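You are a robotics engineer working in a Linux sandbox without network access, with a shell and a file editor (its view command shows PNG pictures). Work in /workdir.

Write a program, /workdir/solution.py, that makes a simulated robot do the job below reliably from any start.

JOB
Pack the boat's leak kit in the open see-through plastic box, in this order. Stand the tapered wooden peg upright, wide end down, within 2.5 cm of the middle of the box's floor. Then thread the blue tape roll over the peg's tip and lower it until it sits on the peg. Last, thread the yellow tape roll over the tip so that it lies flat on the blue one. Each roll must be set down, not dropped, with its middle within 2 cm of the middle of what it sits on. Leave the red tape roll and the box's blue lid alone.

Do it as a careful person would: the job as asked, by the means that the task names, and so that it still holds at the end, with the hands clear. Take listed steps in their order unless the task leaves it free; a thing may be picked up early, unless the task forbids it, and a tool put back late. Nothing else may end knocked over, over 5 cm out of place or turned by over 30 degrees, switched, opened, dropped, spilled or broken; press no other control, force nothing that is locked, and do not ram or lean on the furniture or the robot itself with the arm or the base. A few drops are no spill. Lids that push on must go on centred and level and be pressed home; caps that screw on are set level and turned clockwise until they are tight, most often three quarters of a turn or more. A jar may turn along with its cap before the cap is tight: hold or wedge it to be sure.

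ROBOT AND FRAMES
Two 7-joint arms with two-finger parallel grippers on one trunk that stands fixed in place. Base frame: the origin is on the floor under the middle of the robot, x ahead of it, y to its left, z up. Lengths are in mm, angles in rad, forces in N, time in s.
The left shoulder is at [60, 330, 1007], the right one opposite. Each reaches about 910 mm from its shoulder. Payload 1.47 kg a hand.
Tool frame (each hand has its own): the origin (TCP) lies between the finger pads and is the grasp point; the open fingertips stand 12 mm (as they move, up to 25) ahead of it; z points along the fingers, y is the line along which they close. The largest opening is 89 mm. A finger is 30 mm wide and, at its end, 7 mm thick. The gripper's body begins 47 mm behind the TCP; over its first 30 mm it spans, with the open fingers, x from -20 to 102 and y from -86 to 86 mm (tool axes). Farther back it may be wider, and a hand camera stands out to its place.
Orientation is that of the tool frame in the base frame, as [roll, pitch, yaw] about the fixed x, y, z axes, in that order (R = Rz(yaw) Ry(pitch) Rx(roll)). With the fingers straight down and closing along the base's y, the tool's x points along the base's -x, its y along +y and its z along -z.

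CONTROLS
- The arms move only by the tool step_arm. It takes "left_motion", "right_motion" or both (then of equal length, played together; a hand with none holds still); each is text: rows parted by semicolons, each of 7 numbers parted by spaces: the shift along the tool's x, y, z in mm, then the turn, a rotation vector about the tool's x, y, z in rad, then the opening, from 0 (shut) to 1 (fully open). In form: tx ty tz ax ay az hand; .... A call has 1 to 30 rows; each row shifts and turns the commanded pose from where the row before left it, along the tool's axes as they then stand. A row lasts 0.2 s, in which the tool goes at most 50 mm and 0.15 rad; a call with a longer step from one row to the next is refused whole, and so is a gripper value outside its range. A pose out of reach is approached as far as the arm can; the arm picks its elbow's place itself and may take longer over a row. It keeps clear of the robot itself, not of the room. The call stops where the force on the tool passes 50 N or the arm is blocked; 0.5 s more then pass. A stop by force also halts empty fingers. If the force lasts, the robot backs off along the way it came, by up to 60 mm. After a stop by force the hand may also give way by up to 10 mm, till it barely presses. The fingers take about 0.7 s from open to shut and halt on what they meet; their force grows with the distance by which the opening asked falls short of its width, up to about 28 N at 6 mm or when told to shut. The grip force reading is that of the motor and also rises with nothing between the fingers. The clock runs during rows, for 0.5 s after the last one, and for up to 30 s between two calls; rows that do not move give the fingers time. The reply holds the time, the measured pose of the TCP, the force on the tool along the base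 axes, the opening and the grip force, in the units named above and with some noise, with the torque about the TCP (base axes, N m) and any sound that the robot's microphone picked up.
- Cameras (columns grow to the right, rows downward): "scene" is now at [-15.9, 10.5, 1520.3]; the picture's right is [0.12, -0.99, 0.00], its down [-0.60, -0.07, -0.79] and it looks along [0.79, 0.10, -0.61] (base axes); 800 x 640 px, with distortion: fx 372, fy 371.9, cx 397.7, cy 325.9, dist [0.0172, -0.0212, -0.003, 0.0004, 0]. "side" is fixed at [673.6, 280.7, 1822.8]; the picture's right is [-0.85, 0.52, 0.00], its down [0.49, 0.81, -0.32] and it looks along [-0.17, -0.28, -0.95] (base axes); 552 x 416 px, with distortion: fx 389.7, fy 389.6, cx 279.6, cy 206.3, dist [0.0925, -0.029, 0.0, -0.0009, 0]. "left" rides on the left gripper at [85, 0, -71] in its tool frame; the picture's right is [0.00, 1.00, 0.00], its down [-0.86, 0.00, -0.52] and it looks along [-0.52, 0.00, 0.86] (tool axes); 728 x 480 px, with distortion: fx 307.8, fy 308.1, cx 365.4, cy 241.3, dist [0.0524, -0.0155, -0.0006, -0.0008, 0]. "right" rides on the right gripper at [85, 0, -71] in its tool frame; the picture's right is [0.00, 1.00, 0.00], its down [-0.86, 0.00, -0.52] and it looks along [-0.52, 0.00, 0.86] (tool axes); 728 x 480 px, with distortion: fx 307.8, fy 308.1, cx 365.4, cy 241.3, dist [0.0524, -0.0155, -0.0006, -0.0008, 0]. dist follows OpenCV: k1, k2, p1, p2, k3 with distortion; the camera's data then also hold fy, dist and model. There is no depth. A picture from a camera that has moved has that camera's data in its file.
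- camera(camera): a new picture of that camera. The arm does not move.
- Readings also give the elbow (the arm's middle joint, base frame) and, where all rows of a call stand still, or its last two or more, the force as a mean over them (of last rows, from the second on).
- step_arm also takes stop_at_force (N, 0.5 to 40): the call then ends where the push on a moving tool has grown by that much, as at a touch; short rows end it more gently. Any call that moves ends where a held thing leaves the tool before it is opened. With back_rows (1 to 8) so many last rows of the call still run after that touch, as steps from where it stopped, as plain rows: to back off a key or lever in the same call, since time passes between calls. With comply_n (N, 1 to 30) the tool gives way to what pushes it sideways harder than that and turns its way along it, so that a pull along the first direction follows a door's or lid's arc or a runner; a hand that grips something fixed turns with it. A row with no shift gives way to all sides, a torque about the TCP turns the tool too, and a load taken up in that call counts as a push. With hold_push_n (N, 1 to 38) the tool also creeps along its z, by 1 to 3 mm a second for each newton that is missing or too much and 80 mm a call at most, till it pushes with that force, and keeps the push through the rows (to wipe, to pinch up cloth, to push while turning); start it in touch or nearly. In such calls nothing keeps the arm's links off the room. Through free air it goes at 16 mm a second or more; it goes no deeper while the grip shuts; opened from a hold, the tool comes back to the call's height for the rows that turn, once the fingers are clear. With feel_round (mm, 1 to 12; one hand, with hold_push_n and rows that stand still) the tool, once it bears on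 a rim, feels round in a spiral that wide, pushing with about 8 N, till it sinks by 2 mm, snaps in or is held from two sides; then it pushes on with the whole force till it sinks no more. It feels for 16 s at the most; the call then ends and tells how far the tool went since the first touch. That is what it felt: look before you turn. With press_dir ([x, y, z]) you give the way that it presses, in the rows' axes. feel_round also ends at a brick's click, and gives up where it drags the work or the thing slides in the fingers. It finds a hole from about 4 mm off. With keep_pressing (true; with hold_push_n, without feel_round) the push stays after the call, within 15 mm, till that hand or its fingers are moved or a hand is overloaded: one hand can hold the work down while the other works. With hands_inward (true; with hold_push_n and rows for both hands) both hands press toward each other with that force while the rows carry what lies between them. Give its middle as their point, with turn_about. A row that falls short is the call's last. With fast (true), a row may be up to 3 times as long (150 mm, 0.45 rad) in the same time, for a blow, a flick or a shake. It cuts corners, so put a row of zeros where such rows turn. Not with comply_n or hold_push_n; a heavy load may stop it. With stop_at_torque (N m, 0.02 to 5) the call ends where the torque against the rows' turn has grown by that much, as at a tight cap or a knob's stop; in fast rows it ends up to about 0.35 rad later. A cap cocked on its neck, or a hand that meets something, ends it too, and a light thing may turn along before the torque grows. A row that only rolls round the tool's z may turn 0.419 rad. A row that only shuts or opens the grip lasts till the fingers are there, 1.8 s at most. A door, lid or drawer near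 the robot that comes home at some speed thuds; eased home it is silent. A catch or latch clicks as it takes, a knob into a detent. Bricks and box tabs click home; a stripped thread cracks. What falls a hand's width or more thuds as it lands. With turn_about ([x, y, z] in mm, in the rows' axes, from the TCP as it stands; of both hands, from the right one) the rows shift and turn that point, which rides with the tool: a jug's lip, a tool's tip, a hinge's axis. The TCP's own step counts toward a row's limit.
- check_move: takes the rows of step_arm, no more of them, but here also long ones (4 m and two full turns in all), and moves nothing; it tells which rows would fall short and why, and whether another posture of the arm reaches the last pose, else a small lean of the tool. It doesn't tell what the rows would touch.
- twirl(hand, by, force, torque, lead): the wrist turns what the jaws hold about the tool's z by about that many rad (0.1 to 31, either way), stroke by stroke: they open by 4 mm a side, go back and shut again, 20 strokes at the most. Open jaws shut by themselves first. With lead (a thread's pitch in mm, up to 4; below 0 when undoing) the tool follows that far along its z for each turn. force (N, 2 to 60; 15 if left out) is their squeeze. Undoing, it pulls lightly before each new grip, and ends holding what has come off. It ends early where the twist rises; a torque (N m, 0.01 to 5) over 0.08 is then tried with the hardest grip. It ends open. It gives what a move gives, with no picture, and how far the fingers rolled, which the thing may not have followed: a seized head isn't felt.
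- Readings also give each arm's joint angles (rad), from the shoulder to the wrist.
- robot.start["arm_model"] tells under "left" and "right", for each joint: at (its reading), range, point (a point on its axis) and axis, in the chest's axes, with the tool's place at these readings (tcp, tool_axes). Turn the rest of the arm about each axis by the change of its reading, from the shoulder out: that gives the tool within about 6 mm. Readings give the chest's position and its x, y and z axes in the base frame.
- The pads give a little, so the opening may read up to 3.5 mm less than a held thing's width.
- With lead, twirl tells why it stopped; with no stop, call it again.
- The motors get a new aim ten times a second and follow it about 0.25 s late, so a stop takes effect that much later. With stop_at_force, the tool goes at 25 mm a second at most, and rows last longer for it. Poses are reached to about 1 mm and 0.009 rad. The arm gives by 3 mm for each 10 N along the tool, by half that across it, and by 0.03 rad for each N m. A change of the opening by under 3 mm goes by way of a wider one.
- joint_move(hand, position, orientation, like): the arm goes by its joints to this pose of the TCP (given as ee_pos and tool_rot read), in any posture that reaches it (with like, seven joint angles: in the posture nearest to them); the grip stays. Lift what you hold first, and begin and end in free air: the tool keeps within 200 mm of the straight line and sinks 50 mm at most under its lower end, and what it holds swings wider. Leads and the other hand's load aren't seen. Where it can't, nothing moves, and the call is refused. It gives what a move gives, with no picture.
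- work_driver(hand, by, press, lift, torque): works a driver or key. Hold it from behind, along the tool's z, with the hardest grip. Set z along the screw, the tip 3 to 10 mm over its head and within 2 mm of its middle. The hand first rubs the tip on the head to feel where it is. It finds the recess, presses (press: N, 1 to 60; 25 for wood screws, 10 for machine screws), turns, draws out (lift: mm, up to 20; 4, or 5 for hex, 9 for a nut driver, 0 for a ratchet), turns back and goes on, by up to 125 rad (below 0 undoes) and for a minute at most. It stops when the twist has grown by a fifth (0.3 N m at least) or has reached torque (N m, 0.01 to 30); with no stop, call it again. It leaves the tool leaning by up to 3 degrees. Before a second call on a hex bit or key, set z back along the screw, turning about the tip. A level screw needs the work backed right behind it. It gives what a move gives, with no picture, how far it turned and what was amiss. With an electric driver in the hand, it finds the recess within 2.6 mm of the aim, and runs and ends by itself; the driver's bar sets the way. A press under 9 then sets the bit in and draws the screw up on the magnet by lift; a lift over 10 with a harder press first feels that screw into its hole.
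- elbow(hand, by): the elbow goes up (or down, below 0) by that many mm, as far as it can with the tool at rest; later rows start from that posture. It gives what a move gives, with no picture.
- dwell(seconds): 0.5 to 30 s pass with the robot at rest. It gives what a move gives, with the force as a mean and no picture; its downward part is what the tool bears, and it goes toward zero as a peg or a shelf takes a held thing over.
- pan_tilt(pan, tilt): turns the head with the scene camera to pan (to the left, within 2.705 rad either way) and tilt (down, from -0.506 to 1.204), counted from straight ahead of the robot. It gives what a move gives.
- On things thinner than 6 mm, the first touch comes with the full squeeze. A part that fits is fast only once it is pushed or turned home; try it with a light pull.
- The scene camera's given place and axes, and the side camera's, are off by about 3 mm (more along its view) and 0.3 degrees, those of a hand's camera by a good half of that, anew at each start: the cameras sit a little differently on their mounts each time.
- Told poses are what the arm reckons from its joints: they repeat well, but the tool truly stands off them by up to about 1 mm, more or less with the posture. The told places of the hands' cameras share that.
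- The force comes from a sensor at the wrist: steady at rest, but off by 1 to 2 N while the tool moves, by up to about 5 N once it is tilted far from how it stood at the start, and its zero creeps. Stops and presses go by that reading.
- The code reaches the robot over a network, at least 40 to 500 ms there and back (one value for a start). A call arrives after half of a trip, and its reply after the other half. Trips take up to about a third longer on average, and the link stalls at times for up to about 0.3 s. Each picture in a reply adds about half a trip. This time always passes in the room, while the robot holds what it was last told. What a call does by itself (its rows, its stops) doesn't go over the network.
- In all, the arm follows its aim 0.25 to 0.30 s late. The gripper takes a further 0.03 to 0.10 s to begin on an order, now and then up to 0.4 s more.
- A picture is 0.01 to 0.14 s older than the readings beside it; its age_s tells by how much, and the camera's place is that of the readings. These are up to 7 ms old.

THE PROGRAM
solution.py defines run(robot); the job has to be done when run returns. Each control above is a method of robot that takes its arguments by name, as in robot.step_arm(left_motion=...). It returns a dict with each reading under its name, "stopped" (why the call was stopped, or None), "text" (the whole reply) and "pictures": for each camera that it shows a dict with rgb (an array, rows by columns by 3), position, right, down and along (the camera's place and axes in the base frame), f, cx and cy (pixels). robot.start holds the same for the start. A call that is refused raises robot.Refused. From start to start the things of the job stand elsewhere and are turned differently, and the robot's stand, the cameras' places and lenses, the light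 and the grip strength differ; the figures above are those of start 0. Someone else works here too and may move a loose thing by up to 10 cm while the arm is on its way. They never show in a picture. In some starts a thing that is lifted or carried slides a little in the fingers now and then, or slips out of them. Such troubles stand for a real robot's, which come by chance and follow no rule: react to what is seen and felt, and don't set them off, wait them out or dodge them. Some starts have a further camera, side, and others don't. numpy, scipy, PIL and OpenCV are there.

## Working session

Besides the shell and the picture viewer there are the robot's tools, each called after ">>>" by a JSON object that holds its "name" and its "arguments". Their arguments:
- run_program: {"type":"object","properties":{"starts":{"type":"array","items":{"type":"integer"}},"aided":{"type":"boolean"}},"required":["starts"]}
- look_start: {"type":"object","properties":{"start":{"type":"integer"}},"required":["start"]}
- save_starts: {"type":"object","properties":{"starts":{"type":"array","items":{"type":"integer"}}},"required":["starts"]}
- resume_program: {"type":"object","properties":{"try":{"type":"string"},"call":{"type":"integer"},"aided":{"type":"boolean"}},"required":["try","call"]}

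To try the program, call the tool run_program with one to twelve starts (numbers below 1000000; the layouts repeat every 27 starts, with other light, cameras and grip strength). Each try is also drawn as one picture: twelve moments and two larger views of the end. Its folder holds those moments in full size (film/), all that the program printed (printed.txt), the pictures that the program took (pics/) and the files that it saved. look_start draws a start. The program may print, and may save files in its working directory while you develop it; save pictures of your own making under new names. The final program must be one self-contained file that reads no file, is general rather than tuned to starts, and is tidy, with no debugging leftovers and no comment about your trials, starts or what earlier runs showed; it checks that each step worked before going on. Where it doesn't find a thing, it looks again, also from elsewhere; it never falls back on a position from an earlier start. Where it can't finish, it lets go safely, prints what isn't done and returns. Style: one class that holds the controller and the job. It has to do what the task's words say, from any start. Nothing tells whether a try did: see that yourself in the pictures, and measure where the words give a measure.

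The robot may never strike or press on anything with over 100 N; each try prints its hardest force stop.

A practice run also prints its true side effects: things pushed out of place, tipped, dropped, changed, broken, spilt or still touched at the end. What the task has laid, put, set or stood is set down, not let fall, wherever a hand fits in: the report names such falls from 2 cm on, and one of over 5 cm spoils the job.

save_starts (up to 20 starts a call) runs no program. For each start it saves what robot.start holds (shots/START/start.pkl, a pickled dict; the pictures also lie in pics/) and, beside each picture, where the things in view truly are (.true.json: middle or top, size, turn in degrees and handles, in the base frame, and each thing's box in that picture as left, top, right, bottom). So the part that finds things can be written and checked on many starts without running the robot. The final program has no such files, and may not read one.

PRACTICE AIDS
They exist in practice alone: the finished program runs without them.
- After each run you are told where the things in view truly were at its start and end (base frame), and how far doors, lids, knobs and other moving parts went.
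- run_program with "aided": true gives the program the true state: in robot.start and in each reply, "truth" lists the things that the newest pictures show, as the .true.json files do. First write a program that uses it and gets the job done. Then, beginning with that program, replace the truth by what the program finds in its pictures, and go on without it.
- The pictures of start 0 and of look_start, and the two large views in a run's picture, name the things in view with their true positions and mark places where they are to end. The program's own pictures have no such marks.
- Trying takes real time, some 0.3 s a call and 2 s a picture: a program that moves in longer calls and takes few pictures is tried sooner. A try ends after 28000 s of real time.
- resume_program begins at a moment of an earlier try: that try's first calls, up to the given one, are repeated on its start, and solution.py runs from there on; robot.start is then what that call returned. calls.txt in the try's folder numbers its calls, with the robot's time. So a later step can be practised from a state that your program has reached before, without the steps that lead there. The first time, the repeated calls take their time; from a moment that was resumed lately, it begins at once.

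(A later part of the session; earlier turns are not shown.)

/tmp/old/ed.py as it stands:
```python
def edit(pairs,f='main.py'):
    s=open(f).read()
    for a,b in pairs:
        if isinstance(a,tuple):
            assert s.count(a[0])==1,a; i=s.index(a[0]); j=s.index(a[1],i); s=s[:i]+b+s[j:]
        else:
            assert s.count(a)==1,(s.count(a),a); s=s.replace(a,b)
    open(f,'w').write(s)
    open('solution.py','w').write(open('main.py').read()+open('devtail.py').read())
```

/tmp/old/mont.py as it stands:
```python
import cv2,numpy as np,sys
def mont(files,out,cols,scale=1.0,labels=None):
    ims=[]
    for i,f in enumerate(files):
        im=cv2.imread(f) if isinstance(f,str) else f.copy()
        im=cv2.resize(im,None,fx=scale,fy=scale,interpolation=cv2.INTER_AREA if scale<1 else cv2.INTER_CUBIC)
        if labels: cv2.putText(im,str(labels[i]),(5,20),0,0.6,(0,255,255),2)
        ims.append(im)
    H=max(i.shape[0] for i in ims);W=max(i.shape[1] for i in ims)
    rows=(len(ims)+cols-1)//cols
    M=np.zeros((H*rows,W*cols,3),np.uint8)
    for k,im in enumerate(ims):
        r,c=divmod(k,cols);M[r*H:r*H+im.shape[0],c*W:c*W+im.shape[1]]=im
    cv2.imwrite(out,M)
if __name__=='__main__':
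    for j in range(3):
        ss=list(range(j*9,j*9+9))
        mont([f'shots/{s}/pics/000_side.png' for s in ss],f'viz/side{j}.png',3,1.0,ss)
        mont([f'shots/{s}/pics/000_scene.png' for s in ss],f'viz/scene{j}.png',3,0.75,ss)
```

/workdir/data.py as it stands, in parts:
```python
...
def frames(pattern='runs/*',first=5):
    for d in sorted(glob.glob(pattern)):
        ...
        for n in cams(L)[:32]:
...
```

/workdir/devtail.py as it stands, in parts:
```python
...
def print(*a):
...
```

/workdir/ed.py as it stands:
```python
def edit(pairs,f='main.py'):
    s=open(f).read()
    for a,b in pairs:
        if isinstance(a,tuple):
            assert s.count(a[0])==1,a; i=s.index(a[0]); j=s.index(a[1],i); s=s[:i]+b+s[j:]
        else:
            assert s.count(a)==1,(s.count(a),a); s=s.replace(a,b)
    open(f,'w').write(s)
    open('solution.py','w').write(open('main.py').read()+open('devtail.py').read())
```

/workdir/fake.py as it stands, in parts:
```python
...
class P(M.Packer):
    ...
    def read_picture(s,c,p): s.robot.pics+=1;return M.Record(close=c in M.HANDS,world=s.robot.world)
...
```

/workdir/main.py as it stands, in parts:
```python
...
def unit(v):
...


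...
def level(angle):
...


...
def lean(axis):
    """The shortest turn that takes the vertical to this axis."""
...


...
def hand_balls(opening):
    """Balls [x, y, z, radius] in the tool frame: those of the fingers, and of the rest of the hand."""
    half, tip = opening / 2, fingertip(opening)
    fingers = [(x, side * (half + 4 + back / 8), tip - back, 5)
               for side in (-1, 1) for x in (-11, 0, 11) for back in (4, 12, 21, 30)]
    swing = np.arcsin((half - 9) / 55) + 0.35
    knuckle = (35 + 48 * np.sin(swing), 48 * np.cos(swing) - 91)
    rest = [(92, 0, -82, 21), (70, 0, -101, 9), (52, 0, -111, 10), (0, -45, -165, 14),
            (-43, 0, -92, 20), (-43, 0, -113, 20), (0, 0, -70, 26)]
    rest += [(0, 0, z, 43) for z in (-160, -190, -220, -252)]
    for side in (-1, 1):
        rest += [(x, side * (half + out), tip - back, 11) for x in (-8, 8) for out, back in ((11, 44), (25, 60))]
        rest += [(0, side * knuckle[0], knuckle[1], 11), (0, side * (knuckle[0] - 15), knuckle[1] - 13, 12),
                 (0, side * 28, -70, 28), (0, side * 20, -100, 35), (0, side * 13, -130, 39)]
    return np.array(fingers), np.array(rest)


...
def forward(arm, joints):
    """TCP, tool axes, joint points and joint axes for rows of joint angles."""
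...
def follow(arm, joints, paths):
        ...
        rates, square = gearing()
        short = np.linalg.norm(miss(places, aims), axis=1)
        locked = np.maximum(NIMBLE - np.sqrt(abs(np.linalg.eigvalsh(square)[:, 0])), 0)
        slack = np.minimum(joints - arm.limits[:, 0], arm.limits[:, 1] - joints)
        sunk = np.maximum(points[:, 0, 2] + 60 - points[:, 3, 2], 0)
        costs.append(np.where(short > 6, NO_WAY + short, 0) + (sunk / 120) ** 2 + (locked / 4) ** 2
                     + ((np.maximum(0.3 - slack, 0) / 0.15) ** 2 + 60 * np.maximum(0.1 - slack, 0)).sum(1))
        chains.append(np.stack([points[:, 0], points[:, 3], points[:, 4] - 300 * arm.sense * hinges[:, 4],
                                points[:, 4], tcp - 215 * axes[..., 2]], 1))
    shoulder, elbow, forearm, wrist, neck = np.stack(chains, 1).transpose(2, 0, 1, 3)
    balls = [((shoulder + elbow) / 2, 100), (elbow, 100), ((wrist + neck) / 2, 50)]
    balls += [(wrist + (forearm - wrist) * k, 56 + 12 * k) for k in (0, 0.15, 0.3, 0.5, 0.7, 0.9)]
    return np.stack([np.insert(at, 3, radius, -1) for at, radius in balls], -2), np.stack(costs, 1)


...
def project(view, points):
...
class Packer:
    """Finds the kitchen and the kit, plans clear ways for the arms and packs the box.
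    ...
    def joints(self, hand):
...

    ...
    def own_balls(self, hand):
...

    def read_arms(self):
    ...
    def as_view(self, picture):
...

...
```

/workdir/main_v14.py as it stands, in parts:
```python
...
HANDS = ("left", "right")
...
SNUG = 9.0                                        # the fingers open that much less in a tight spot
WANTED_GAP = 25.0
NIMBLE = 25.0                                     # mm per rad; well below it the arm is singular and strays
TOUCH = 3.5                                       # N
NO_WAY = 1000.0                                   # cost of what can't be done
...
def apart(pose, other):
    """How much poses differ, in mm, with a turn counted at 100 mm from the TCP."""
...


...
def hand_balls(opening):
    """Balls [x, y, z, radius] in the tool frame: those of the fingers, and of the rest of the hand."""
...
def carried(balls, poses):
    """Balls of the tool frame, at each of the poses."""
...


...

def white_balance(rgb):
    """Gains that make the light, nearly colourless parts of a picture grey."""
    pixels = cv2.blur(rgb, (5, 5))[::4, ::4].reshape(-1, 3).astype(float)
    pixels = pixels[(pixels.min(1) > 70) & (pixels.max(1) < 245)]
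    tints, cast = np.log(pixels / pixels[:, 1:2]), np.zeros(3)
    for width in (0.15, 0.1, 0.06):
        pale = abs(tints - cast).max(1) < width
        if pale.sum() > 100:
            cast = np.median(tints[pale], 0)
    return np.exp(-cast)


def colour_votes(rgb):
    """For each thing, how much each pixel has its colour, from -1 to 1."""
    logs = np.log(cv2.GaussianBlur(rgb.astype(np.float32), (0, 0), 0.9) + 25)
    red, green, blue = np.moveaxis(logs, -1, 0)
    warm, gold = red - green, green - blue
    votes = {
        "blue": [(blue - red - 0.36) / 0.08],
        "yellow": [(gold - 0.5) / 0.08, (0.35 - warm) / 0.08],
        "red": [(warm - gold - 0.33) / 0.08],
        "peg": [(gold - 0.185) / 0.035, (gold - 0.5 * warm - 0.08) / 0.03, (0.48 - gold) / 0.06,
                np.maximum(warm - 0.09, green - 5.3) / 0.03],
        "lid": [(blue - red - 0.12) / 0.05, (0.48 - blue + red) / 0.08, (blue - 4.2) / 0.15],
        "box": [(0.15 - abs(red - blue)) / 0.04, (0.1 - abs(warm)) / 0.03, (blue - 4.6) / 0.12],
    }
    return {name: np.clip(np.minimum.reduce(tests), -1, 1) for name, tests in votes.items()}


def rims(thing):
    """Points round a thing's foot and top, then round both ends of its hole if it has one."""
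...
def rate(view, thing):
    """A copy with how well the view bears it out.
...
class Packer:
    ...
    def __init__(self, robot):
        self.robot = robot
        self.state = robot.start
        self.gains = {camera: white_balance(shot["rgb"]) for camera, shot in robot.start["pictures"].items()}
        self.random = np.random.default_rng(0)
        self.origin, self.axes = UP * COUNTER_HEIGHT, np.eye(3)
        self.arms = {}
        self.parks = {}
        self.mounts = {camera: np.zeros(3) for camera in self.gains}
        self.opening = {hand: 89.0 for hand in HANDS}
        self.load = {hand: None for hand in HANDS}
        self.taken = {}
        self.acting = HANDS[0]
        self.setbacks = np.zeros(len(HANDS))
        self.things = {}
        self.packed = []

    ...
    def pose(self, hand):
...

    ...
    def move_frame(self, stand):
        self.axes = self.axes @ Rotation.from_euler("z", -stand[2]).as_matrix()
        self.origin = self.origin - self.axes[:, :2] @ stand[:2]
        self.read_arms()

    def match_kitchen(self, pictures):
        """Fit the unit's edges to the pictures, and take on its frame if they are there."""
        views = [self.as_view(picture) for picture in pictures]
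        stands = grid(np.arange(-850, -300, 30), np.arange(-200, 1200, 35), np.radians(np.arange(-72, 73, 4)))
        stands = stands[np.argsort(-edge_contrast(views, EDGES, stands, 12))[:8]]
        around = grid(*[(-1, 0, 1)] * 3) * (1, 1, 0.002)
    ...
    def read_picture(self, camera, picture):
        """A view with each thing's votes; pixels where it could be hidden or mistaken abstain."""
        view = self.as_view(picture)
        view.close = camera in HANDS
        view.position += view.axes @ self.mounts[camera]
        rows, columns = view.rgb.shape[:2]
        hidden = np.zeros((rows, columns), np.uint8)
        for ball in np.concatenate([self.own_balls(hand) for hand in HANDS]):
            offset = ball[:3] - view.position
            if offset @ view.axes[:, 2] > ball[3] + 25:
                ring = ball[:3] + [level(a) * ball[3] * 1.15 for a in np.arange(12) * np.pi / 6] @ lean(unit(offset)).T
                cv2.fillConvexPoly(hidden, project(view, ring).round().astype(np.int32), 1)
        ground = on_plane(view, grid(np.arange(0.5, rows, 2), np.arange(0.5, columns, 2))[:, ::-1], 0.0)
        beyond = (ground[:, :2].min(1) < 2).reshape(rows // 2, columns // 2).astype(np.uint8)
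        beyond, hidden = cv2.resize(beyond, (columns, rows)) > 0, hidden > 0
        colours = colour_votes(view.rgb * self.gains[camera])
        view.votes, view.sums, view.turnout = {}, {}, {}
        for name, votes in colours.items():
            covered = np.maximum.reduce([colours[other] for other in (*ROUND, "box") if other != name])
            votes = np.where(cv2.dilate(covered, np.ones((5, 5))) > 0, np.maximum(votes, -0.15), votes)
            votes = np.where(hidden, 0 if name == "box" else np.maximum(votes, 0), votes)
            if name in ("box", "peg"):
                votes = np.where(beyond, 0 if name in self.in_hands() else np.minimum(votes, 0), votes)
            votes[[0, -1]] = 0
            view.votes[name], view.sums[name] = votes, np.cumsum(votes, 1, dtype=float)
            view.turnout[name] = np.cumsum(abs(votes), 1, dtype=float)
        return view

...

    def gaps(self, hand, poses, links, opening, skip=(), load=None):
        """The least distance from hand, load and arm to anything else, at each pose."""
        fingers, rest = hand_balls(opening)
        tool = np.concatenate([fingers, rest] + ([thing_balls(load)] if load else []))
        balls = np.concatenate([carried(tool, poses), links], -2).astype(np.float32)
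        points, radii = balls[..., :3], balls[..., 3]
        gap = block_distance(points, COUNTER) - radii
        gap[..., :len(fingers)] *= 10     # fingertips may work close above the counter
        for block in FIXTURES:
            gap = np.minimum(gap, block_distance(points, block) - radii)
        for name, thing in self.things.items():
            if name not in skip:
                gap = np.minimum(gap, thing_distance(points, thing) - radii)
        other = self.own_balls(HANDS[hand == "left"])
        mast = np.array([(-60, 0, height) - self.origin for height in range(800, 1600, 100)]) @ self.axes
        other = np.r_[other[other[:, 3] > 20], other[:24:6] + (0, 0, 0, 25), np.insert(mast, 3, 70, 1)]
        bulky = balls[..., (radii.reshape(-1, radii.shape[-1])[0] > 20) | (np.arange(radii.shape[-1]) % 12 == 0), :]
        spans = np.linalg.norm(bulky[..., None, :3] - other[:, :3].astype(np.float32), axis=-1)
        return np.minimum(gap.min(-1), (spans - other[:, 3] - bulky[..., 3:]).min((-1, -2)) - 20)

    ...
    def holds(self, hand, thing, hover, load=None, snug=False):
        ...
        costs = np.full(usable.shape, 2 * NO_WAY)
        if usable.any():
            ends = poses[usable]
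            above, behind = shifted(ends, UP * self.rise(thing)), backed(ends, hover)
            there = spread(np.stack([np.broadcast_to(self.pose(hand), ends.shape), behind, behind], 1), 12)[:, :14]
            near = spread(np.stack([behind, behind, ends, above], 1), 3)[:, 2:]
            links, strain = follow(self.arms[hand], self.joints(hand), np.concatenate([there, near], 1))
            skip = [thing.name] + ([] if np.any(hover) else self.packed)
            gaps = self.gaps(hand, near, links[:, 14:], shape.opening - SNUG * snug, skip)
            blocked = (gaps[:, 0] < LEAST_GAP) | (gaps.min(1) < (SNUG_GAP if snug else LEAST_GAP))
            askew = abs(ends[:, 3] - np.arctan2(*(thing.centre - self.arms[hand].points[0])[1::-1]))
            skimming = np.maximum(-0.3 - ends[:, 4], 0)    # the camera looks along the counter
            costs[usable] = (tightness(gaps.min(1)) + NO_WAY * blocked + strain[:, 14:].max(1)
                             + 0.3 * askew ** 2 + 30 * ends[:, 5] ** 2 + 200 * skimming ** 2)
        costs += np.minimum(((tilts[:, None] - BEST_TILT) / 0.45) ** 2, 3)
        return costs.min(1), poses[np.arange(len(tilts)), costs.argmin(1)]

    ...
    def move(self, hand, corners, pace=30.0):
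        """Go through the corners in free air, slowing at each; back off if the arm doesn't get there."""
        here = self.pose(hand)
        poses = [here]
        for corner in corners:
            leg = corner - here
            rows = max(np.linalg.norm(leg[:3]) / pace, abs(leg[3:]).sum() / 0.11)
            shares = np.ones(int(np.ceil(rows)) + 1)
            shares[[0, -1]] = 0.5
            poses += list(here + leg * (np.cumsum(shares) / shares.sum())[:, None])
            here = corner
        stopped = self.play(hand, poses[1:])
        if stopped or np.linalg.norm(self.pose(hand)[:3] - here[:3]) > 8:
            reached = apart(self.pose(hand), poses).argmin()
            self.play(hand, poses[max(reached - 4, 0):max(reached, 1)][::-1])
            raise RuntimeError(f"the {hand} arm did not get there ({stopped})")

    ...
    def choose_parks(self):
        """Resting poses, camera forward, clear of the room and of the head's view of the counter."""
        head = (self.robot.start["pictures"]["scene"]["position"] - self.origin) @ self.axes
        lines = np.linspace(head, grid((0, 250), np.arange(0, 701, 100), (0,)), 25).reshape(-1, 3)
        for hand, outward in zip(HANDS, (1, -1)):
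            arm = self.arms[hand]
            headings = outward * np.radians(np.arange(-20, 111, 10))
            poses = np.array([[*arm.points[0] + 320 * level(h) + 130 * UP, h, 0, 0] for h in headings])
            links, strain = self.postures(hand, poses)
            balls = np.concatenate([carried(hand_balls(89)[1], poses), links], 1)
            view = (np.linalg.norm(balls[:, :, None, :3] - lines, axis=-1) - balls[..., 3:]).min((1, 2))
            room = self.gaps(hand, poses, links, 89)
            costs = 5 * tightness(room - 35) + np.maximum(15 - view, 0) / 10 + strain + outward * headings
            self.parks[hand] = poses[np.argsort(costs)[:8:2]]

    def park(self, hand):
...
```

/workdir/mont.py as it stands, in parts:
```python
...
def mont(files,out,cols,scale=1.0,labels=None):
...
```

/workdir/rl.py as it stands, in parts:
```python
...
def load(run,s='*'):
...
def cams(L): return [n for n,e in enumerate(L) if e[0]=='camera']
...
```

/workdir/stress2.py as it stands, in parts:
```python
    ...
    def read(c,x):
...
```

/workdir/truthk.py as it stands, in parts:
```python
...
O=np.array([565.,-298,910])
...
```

View /workdir/viz/a.png

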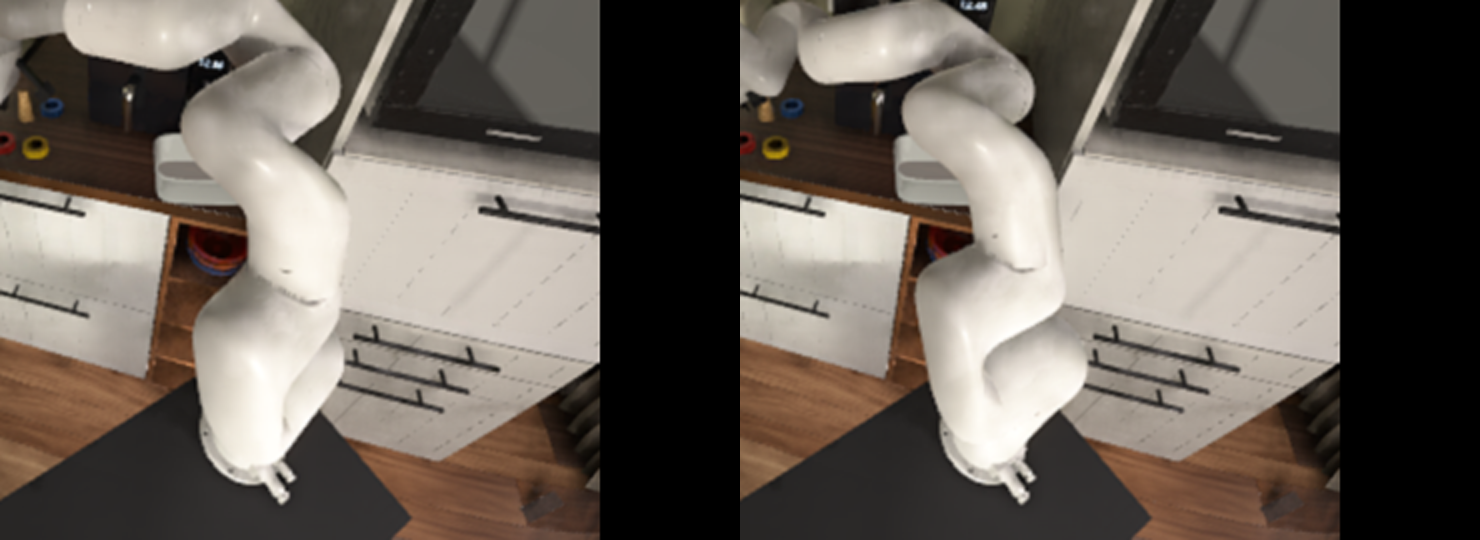

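```bash
cd /workdir && cat > t_bulge.py <<'E'
from data import *
C=[]
for d in sorted(glob.glob('runs/02[24]*')+glob.glob('runs/017*')):
    L=pickle.load(open(d+'/log.pkl','rb'))
    for n in cams(L):
        if L[n][1]['camera']!='scene':continue
        p=M.Packer(M.Record(start=L[0][2]));st,p.origin,p.axes,*_=pickle.loads(L[n][1]['memory']);p.state=st;p.read_arms();v=p.as_view(L[n][2]['pictures']['scene'])
        for h in M.HANDS:
            _,_,pts,hg=M.forward(p.arms[h],p.joints(h)[None]);w=pts[0,4];px=M.project(v,w)
            if (px>(150,100)).all() and (px<(600,500)).all():
                C.append((abs(M.unit(w-v.position)@hg[0,5]),v,p.own_balls(h)[-13:],w,hg[0],px,p.arms[h].sense))
C.sort(key=lambda c:c[0]);ims=[]
for c,v,balls,w,hg,px,sense in C[:3]+C[8:9]+C[-2:]:
    S=2;im=cv2.resize(v.rgb[...,::-1],None,fx=S,fy=S)
    for b in balls:
        ring=b[:3]+[M.level(a)*b[3] for a in np.arange(24)*np.pi/12]@M.lean(M.unit(b[:3]-v.position)).T
        cv2.polylines(im,[(M.project(v,ring)*S).astype(np.int32)],True,(0,200,0),1)
    for back in(0,50,100,150):
      for k in(0,25,50,75,100):
        cv2.circle(im,tuple((M.project(v,w-hg[5]*k-hg[4]*back*sense)*S).astype(int)),2,(0,0,255),-1)
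    x,y=(px*S).astype(int);ims.append(im[max(y-180,0):y+220,max(x-140,0):x+360]);print(round(c,2),sense)
mont(ims,'viz/a.png',3)
E
OMP_NUM_THREADS=1 python t_bulge.py
```

```text
0.01 1.0
0.05 1.0
0.05 1.0
0.22 1.0
0.77 -1.0
0.77 -1.0
```

View /workdir/viz/a.png

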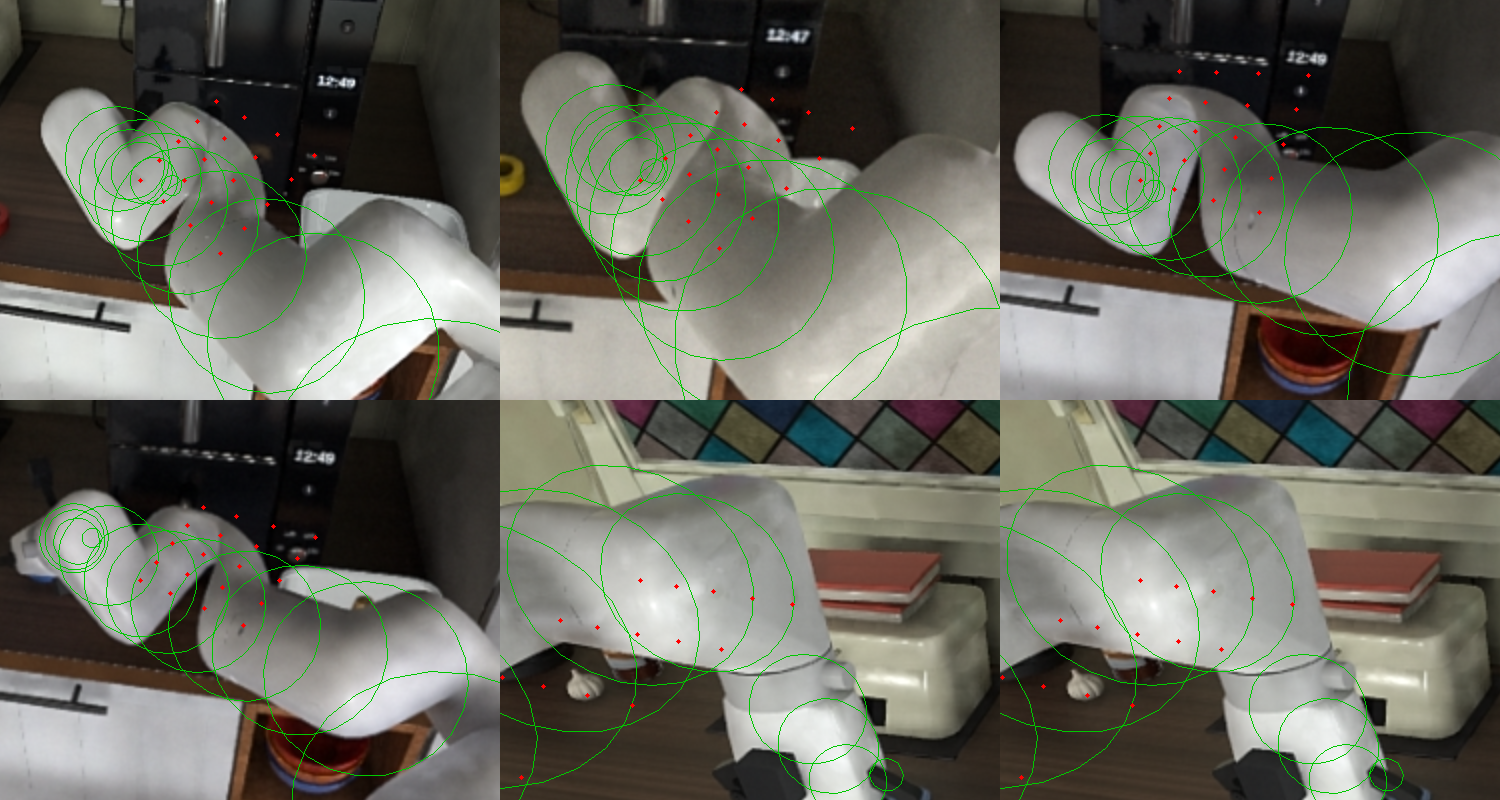

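```bash
cd /workdir && python - <<'E'
from ed import edit
edit([
("""                                points[:, 4], tcp - 215 * axes[..., 2]], 1))
    shoulder, elbow, forearm, wrist, neck = np.stack(chains, 1).transpose(2, 0, 1, 3)
""","""                                points[:, 4], tcp - 215 * axes[..., 2], hinges[:, 5]], 1))
    shoulder, elbow, forearm, wrist, neck, across = np.stack(chains, 1).transpose(2, 0, 1, 3)
"""),
("""for k in (0, 0.15, 0.3, 0.5, 0.7, 0.9)]
""","""for k in (0, 0.15, 0.3, 0.5, 0.7, 0.9)]
    balls += [(wrist + (forearm - wrist) * k - out * across, 46) for k, out in ((0, 52), (0.13, 50), (0.26, 38))]
"""),
("for z in (-160, -190, -220, -252)]","for z in (-160, -190, -220, -252, -284)]"),
])
s=open('t_bulge.py').read()
s=s.replace("p.own_balls(h)[-13:]","p.own_balls(h)[p.own_balls(h)[:,3]>40]").replace("for back in(0,50,100,150):","for back in():").replace("(0,200,0),1)","(0,0,255) if b[3]==46 else (255,0,0) if b[3]==43 else (0,200,0),1)")
open('t_bulge.py','w').write(s)
E
OMP_NUM_THREADS=1 python t_bulge.py; OMP_NUM_THREADS=1 python - <<'E'
from rl import *
S=pickle.load(open('/tmp/starts.pkl','rb'));out=set()
for s,st in S.items():
    p=M.Packer(M.Record(start=st));p.read_arms()
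    for h,a in p.arms.items():
        tcp,ax,pts,hg=M.forward(a,np.zeros((1,7)));out.add((h,a.sense,*hg[0,4].round(1),*hg[0,5].round(1),*((pts[0,4]-tcp[0])).round(-1)))
for o in out:print(o[0],np.array(o[1:])+0)
E
```

```text
0.01 1.0
0.05 1.0
0.05 1.0
0.22 1.0
0.77 -1.0
0.77 -1.0
left [  -1.    0.    0.   -1.    0.    1.    0.   80.    0. -250.]
right [   1.    0.    0.    1.    0.    1.    0.   80.    0. -250.]
```

View /workdir/viz/a.png

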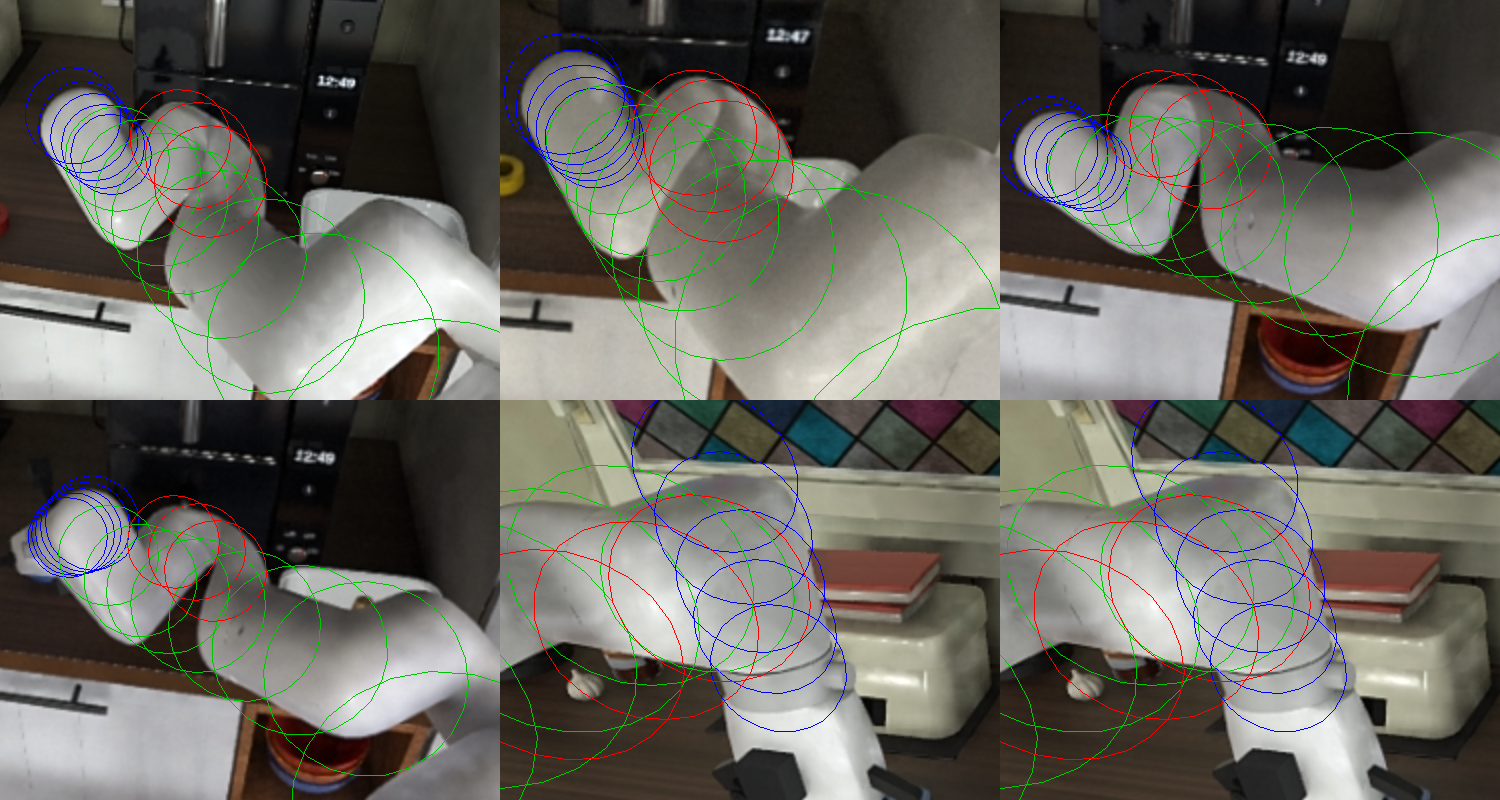

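```bash
cd /workdir && python - <<'E'
from ed import edit
edit([
("tcp - 215 * axes[..., 2], hinges[:, 5]], 1))","tcp - 215 * axes[..., 2], -arm.sense * hinges[:, 5]], 1))"),
("wrist, neck, across =","wrist, neck, bulge ="),
("* k - out * across, 46)","* k + out * bulge, 46)"),
("for z in (-160, -190, -220, -252, -284)]","for z in (-160, -190, -220, -252)]"),
])
E
OMP_NUM_THREADS=1 python - <<'E'
from rl import *
S=pickle.load(open('/tmp/starts.pkl','rb'));C=[]
for s,st in S.items():
    p=M.Packer(M.Record(start=st));p.read_arms()
    for c in('scene','side'):
        v=p.as_view(st['pictures'][c]);h='left'
        _,_,pts,hg=M.forward(p.arms[h],p.joints(h)[None]);w=pts[0,4];px=M.project(v,w)
        if (px>(70,70)).all() and (px<np.array(v.rgb.shape[1::-1])-70).all():C.append((abs(M.unit(w-v.position)@hg[0,5]),c,v,p.own_balls(h),px))
C.sort(key=lambda c:c[0]);ims=[]
for _,c,v,balls,px in [x for x in C if x[1]=='scene'][:9:3]+[x for x in C if x[1]=='side'][:9:3]:
    K=1.5;im=cv2.resize(v.rgb[...,::-1],None,fx=K,fy=K)
    for b in balls[balls[:,3]>40]:
        ring=b[:3]+[M.level(a)*b[3] for a in np.arange(24)*np.pi/12]@M.lean(M.unit(b[:3]-v.position)).T
        cv2.polylines(im,[(M.project(v,ring)*K).astype(np.int32)],True,(0,0,255) if b[3]==46 else (255,0,0) if b[3]==43 else (0,200,0),1)
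    x,y=(px*K).astype(int);ims.append(im[max(y-200,0):y+200,max(x-250,0):x+250])
mont(ims,'viz/a.png',3)
E
```

```text
(no output)
```

View /workdir/viz/a.png

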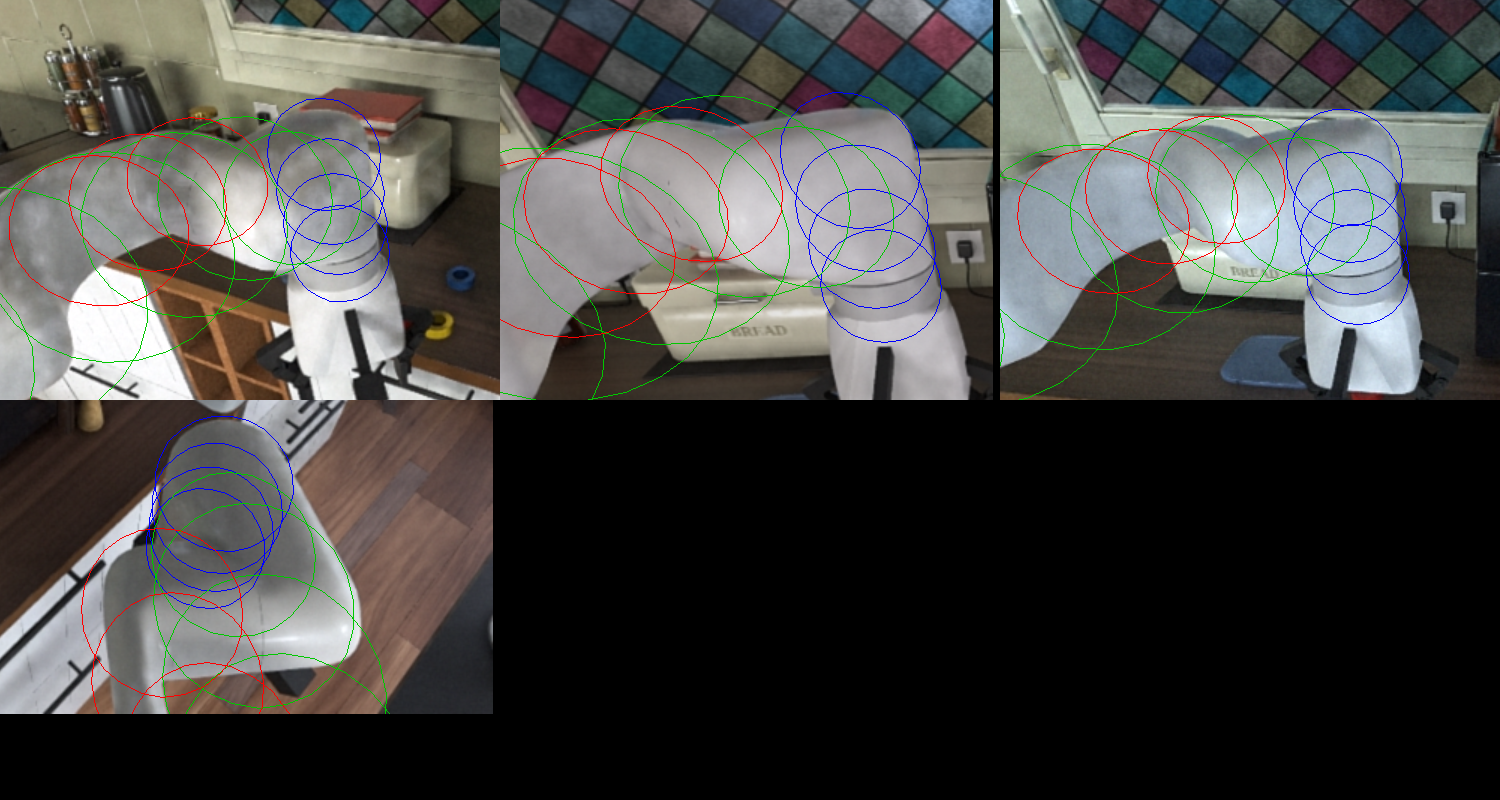

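```bash
cd /workdir && python - <<'E'
from ed import edit
edit([
(("def white_balance(rgb):","    red, green, blue = np.moveaxis"),'''def log_colours(rgb, blur):
    return np.log(cv2.GaussianBlur(rgb.astype(np.float32), (0, 0), blur) + 25)


def colour_cast(view, grey):
    """The tint of a picture's light, colourless parts, sought near the tint at some points known to be grey."""
    logs = log_colours(view.rgb, 2.0)
    tints = logs - logs[..., 1:2]
    pixels = project(view, grey[(grey - view.position) @ view.axes[:, 2] > 30]).astype(int)
    columns, rows = pixels[((pixels > 0) & (pixels < view.rgb.shape[1::-1])).all(1)].T
    cast = np.median(tints[rows, columns], 0) if len(rows) > 20 else np.zeros(3, np.float32)
    tints = tints[(view.rgb.min(-1) > 70) & (view.rgb.max(-1) < 245)][::16]
    for width in (0.1, 0.07, 0.05):
        pale = abs(tints - cast).max(1) < width
        if pale.sum() > 100:
            cast = np.median(tints[pale], 0)
    return cast


def colour_votes(rgb, cast):
    """For each thing, how much each pixel has its colour, from -1 to 1."""
'''),
("np.moveaxis(logs, -1, 0)","np.moveaxis(log_colours(rgb, 0.9) - cast, -1, 0)"),
("""        self.gains = {camera: white_balance(shot["rgb"]) for camera, shot in robot.start["pictures"].items()}
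""",""),
("""        self.parks = {}
        self.mounts = {camera: np.zeros(3) for camera in self.gains}
""","""        self.read_arms()
        body = np.concatenate([self.own_balls(hand) for hand in HANDS])[:, :3]
        self.casts = {camera: colour_cast(self.as_view(shot), body) for camera, shot in robot.start["pictures"].items()}
        self.mounts = {camera: np.zeros(3) for camera in self.casts}
        self.parks, self.parked_balls = {}, {}
        self.berth = {hand: 0.0 for hand in HANDS}
"""),
("colour_votes(view.rgb * self.gains[camera])","colour_votes(view.rgb, self.casts[camera])"),
('''skip=(), load=None):
        """The least distance from hand, load and arm to anything else, at each pose."""
''','''skip=(), load=None, alone=False):
        """The least distance from hand, load and arm to anything else, at each pose.

        For a hand that will work alone, the other arm counts as parked.
        """
'''),
("np.concatenate([carried(tool, poses), links], -2)","np.concatenate([carried(tool, poses), links + (0, 0, 0, self.berth[hand])], -2)"),
("""        other = self.own_balls(HANDS[hand == "left"])
""","""        partner = HANDS[hand == "left"]
        other = self.parked_balls[partner] if alone else self.own_balls(partner)
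"""),
("shape.opening - SNUG * snug, skip)","shape.opening - SNUG * snug, skip, alone=True)"),
("""            self.parks[hand] = poses[np.argsort(costs)[:8:2]]
""","""            self.parks[hand], self.parked_balls[hand] = poses[np.argsort(costs)[:8:2]], balls[costs.argmin()]
"""),
("carried(hand_balls(89)[1], poses), links], 1)","carried(np.concatenate(hand_balls(89)), poses), links], 1)"),
("""            reached = apart(self.pose(hand), poses).argmin()
""","""            self.berth[hand] += BERTH * bool(stopped)
            reached = apart(self.pose(hand), poses).argmin()
"""),
("WANTED_GAP = 25.0\n","WANTED_GAP = 25.0\nBERTH = 12.0                                      # more room round an arm, for each time that it has been stopped\n"),
])
E
cat > t_cast.py <<'E'
from data import *
import main_v14 as O,sys
S=pickle.load(open('/tmp/starts.pkl','rb'))
for f in glob.glob('shots/9???/start.pkl'):S[int(f.split('/')[1])]=pickle.load(open(f,'rb'))
rng=np.random.default_rng(0);D=[];bad=0;N=0
for s,st in S.items():
    p=M.Packer(M.Record(start=st));o=O.Packer(M.Record(start=st))
    for c in p.casts:
        d=p.casts[c]+np.log(o.gains[c])*.86
        if abs(d).max()>.02:print(s,c,p.casts[c],-np.log(o.gains[c]))
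    for k in range(3):
        g=rng.uniform(-.25,.25,3)*(1,0,1);t=dict(st,pictures={c:dict(x,rgb=np.clip((x['rgb']+25.)*np.exp(g)-25,0,255).astype(np.uint8)) for c,x in st['pictures'].items()})
        q=M.Packer(M.Record(start=t))
        for c in p.casts:
            N+=1;e=q.casts[c]-p.casts[c]-g
            if abs(e).max()>.035:bad+=1;print('  synthetic',s,c,g,e)
print(len(S),'starts; synthetic bad',bad,'of',N)
E
cat > t_cast2.py <<'E'
from data import *
import main_v14 as O,sys
D=[]
for d,n,L,p,v,T in frames(first=9):
    o=O.Packer(M.Record(start=L[0][2]));o.state,o.origin,o.axes,o.load=p.state,p.origin,p.axes,p.load;o.read_arms();c=L[n][1]['camera'];w=o.read_picture(c,L[n][2]['pictures'][c])
    for k,t in T.items():
        if t.tilt>5 or ((M.rims(t)-v.position)@v.axes[:,2]).min()<10:continue
        a,b=O.rate(w,t),M.rate(v,t)
        if a.shown>.3:D.append((d,n,k,a.match,b.match,a.purity,b.purity))
pickle.dump(D,open('/tmp/cast2.pkl','wb'))
for k in('box','peg','blue','yellow','red','lid'):
    for lab,A in(('rest',[x[3:] for x in D if x[2]==k and '8108' not in x[0]]),('8108',[x[3:] for x in D if x[2]==k and '8108' in x[0]])):
        A=np.array(A)
        if len(A):print(k,lab,len(A),'mean',A.mean(0),'dmatch pct',np.percentile(A[:,1]-A[:,0],[0,1,50,99,100]))
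for x in sorted(D,key=lambda x:x[4]-x[3])[:12]:print(x[:3],np.array(x[3:]))
E
export OMP_NUM_THREADS=1; (python t_cast2.py > /tmp/c2.txt 2>&1 &) ; python t_cast.py | tail -30; timeout 500 python fake.py > /tmp/f_new.txt 2>&1; awk '{n=gsub(/pick/,"pick"); if ($2=="OK"||$2=="FAIL") print $1,$2,"cpu",$4,"sim",$6,$12,"picks",n; else print}' /tmp/f_new.txt | cut -c1-120; cat /tmp/c2.txt
```

```text
  synthetic 21 left [-0.18  0.    0.19] [ 0.    0.   -0.11]
  synthetic 6 side [ 0.16 -0.    0.16] [ 0.01  0.   -0.08]
  synthetic 22 side [-0.2   0.   -0.15] [ 0.01  0.   -0.04]
  synthetic 22 side [-0.16  0.    0.15] [ 0.01  0.   -0.05]
20 side [ 0.07  0.   -0.11] [ 0.06 -0.   -0.09]
  synthetic 4 side [-0.19  0.   -0.11] [ 0.01  0.   -0.05]
  synthetic 4 side [-0.15  0.    0.03] [ 0.01  0.   -0.05]
  synthetic 48 left [-0.13  0.    0.07] [ 0.    0.   -0.11]
  synthetic 1013 side [-0.15  0.   -0.17] [ 0.02  0.   -0.04]
  synthetic 1016 side [ 0.12 -0.   -0.04] [-0.16  0.    0.06]
  synthetic 1016 side [-0.05 -0.    0.22] [ 0.01  0.   -0.08]
  synthetic 1016 side [-0.2  -0.   -0.09] [0.17 0.   0.12]
  synthetic 1021 side [-0.16  0.    0.02] [ 0.01  0.   -0.04]
  synthetic 1021 side [ 0.09  0.   -0.2 ] [ 0.01  0.   -0.04]
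  synthetic 3255 side [ 0.11 -0.    0.25] [ 0.01  0.   -0.06]
8108 right [ 0.25  0.   -0.17] [-0. -0. -0.]
8108 side [ 0.07  0.   -0.11] [ 0.06 -0.   -0.06]
  synthetic 9001 side [0.03 0.   0.18] [ 0.01  0.   -0.04]
  synthetic 9012 left [ 0.17 -0.    0.12] [0.01 0.   0.09]
  synthetic 9012 side [ 0.17 -0.    0.12] [-0.    0.   -0.05]
  synthetic 9007 side [-0.07 -0.    0.21] [ 0.01  0.   -0.04]
88 starts; synthetic bad 18 of 1056
Trying again: the hand has no room to set the yellow down
Trying again: the hand has no room to set the yellow down
Trying again: the hand has no room to set the yellow down
Trying again: the hand has no room to set the yellow down
Trying again: the hand has no room to set the yellow down
Trying again: the hand has no room to set the yellow down
Trying again: the hand has no room to set the yellow down
Not done: lay the yellow roll on the blue one
0 FAIL cpu 65 sim 273 49@150 picks 9
1 OK cpu 14 sim 102 35@129 picks 3
2 OK cpu 13 sim 99 37@89 picks 3
3 OK cpu 17 sim 106 38@78 picks 3
4 OK cpu 14 sim 104 64@129 picks 3
5 OK cpu 15 sim 107 37@111 picks 3
6 OK cpu 14 sim 105 51@123 picks 3
7 OK cpu 13 sim 96 31@66 picks 3
8 OK cpu 17 sim 103 73@29 picks 3
9 OK cpu 13 sim 100 49@78 picks 3
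10 OK cpu 14 sim 108 34@78 picks 3
11 OK cpu 16 sim 100 39@66 picks 3
12 OK cpu 14 sim 103 43@77 picks 3
13 OK cpu 14 sim 101 48@162 picks 3
14 OK cpu 15 sim 105 30@29 picks 3
15 OK cpu 21 sim 120 50@78 picks 3
16 OK cpu 13 sim 105 51@89 picks 3
17 OK cpu 19 sim 102 44@123 picks 3
18 OK cpu 17 sim 106 28@78 picks 3
19 OK cpu 12 sim 102 58@81 picks 3
20 OK cpu 13 sim 105 37@66 picks 3
21 OK cpu 19 sim 131 39@61 picks 4
22 OK cpu 11 sim 99 36@71 picks 3
23 OK cpu 13 sim 105 30@89 picks 3
24 OK cpu 13 sim 102 60@62 picks 3
25 OK cpu 13 sim 100 34@67 picks 3
26 OK cpu 14 sim 107 45@123 picks 3
box rest 595 mean [0.59 0.59 0.89 0.89] dmatch pct [-0.02 -0.    0.    0.    0.  ]
box 8108 7 mean [-0.58  0.64 -0.73  0.95] dmatch pct [-0.    0.04  1.15  1.97  1.97]
peg rest 697 mean [0.71 0.7  0.83 0.82] dmatch pct [-0.27 -0.24 -0.01  0.09  0.31]
peg 8108 25 mean [0.6  0.86 0.66 0.95] dmatch pct [-0.46 -0.45 -0.01  1.11  1.17]
blue rest 748 mean [0.68 0.68 0.77 0.77] dmatch pct [-0.07 -0.04  0.    0.04  0.07]
blue 8108 20 mean [0.39 0.79 0.43 0.82] dmatch pct [0.02 0.02 0.12 1.31 1.32]
yellow rest 695 mean [0.84 0.84 0.95 0.95] dmatch pct [-0.04 -0.03 -0.    0.02  0.04]
yellow 8108 20 mean [0.44 0.88 0.29 0.98] dmatch pct [-0.03 -0.03 -0.    1.56  1.56]
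red rest 481 mean [0.77 0.78 0.88 0.89] dmatch pct [-0.03 -0.01  0.    0.03  0.03]
red 8108 14 mean [0.83 0.82 0.96 0.96] dmatch pct [-0.03 -0.03 -0.01  0.02  0.03]
lid rest 189 mean [0.57 0.57 0.88 0.88] dmatch pct [-0.02 -0.02  0.    0.02  0.03]
lid 8108 9 mean [0.36 0.76 0.3  0.97] dmatch pct [0.01 0.01 0.01 1.3  1.31]
('024_start8108', 32, 'peg') [0.86 0.4  0.99 0.69]
('024_start8108', 27, 'peg') [0.94 0.51 0.96 0.63]
('009_start5', 42, 'peg') [0.54 0.28 0.78 0.46]
('009_start5', 20, 'peg') [0.54 0.28 0.77 0.47]
('009_start21', 58, 'peg') [0.38 0.13 0.61 0.23]
('024_start8115', 63, 'peg') [0.57 0.31 0.83 0.62]
('022_start5401', 38, 'peg') [0.58 0.33 0.84 0.59]
('009_start4', 39, 'peg') [0.75 0.49 0.92 0.79]
('009_start5', 18, 'peg') [0.57 0.32 0.78 0.51]
('012_start1022', 56, 'peg') [0.72 0.48 0.92 0.78]
('009_start2', 38, 'peg') [0.37 0.16 0.75 0.41]
('009_start4', 12, 'peg') [0.87 0.68 0.94 0.81]
```

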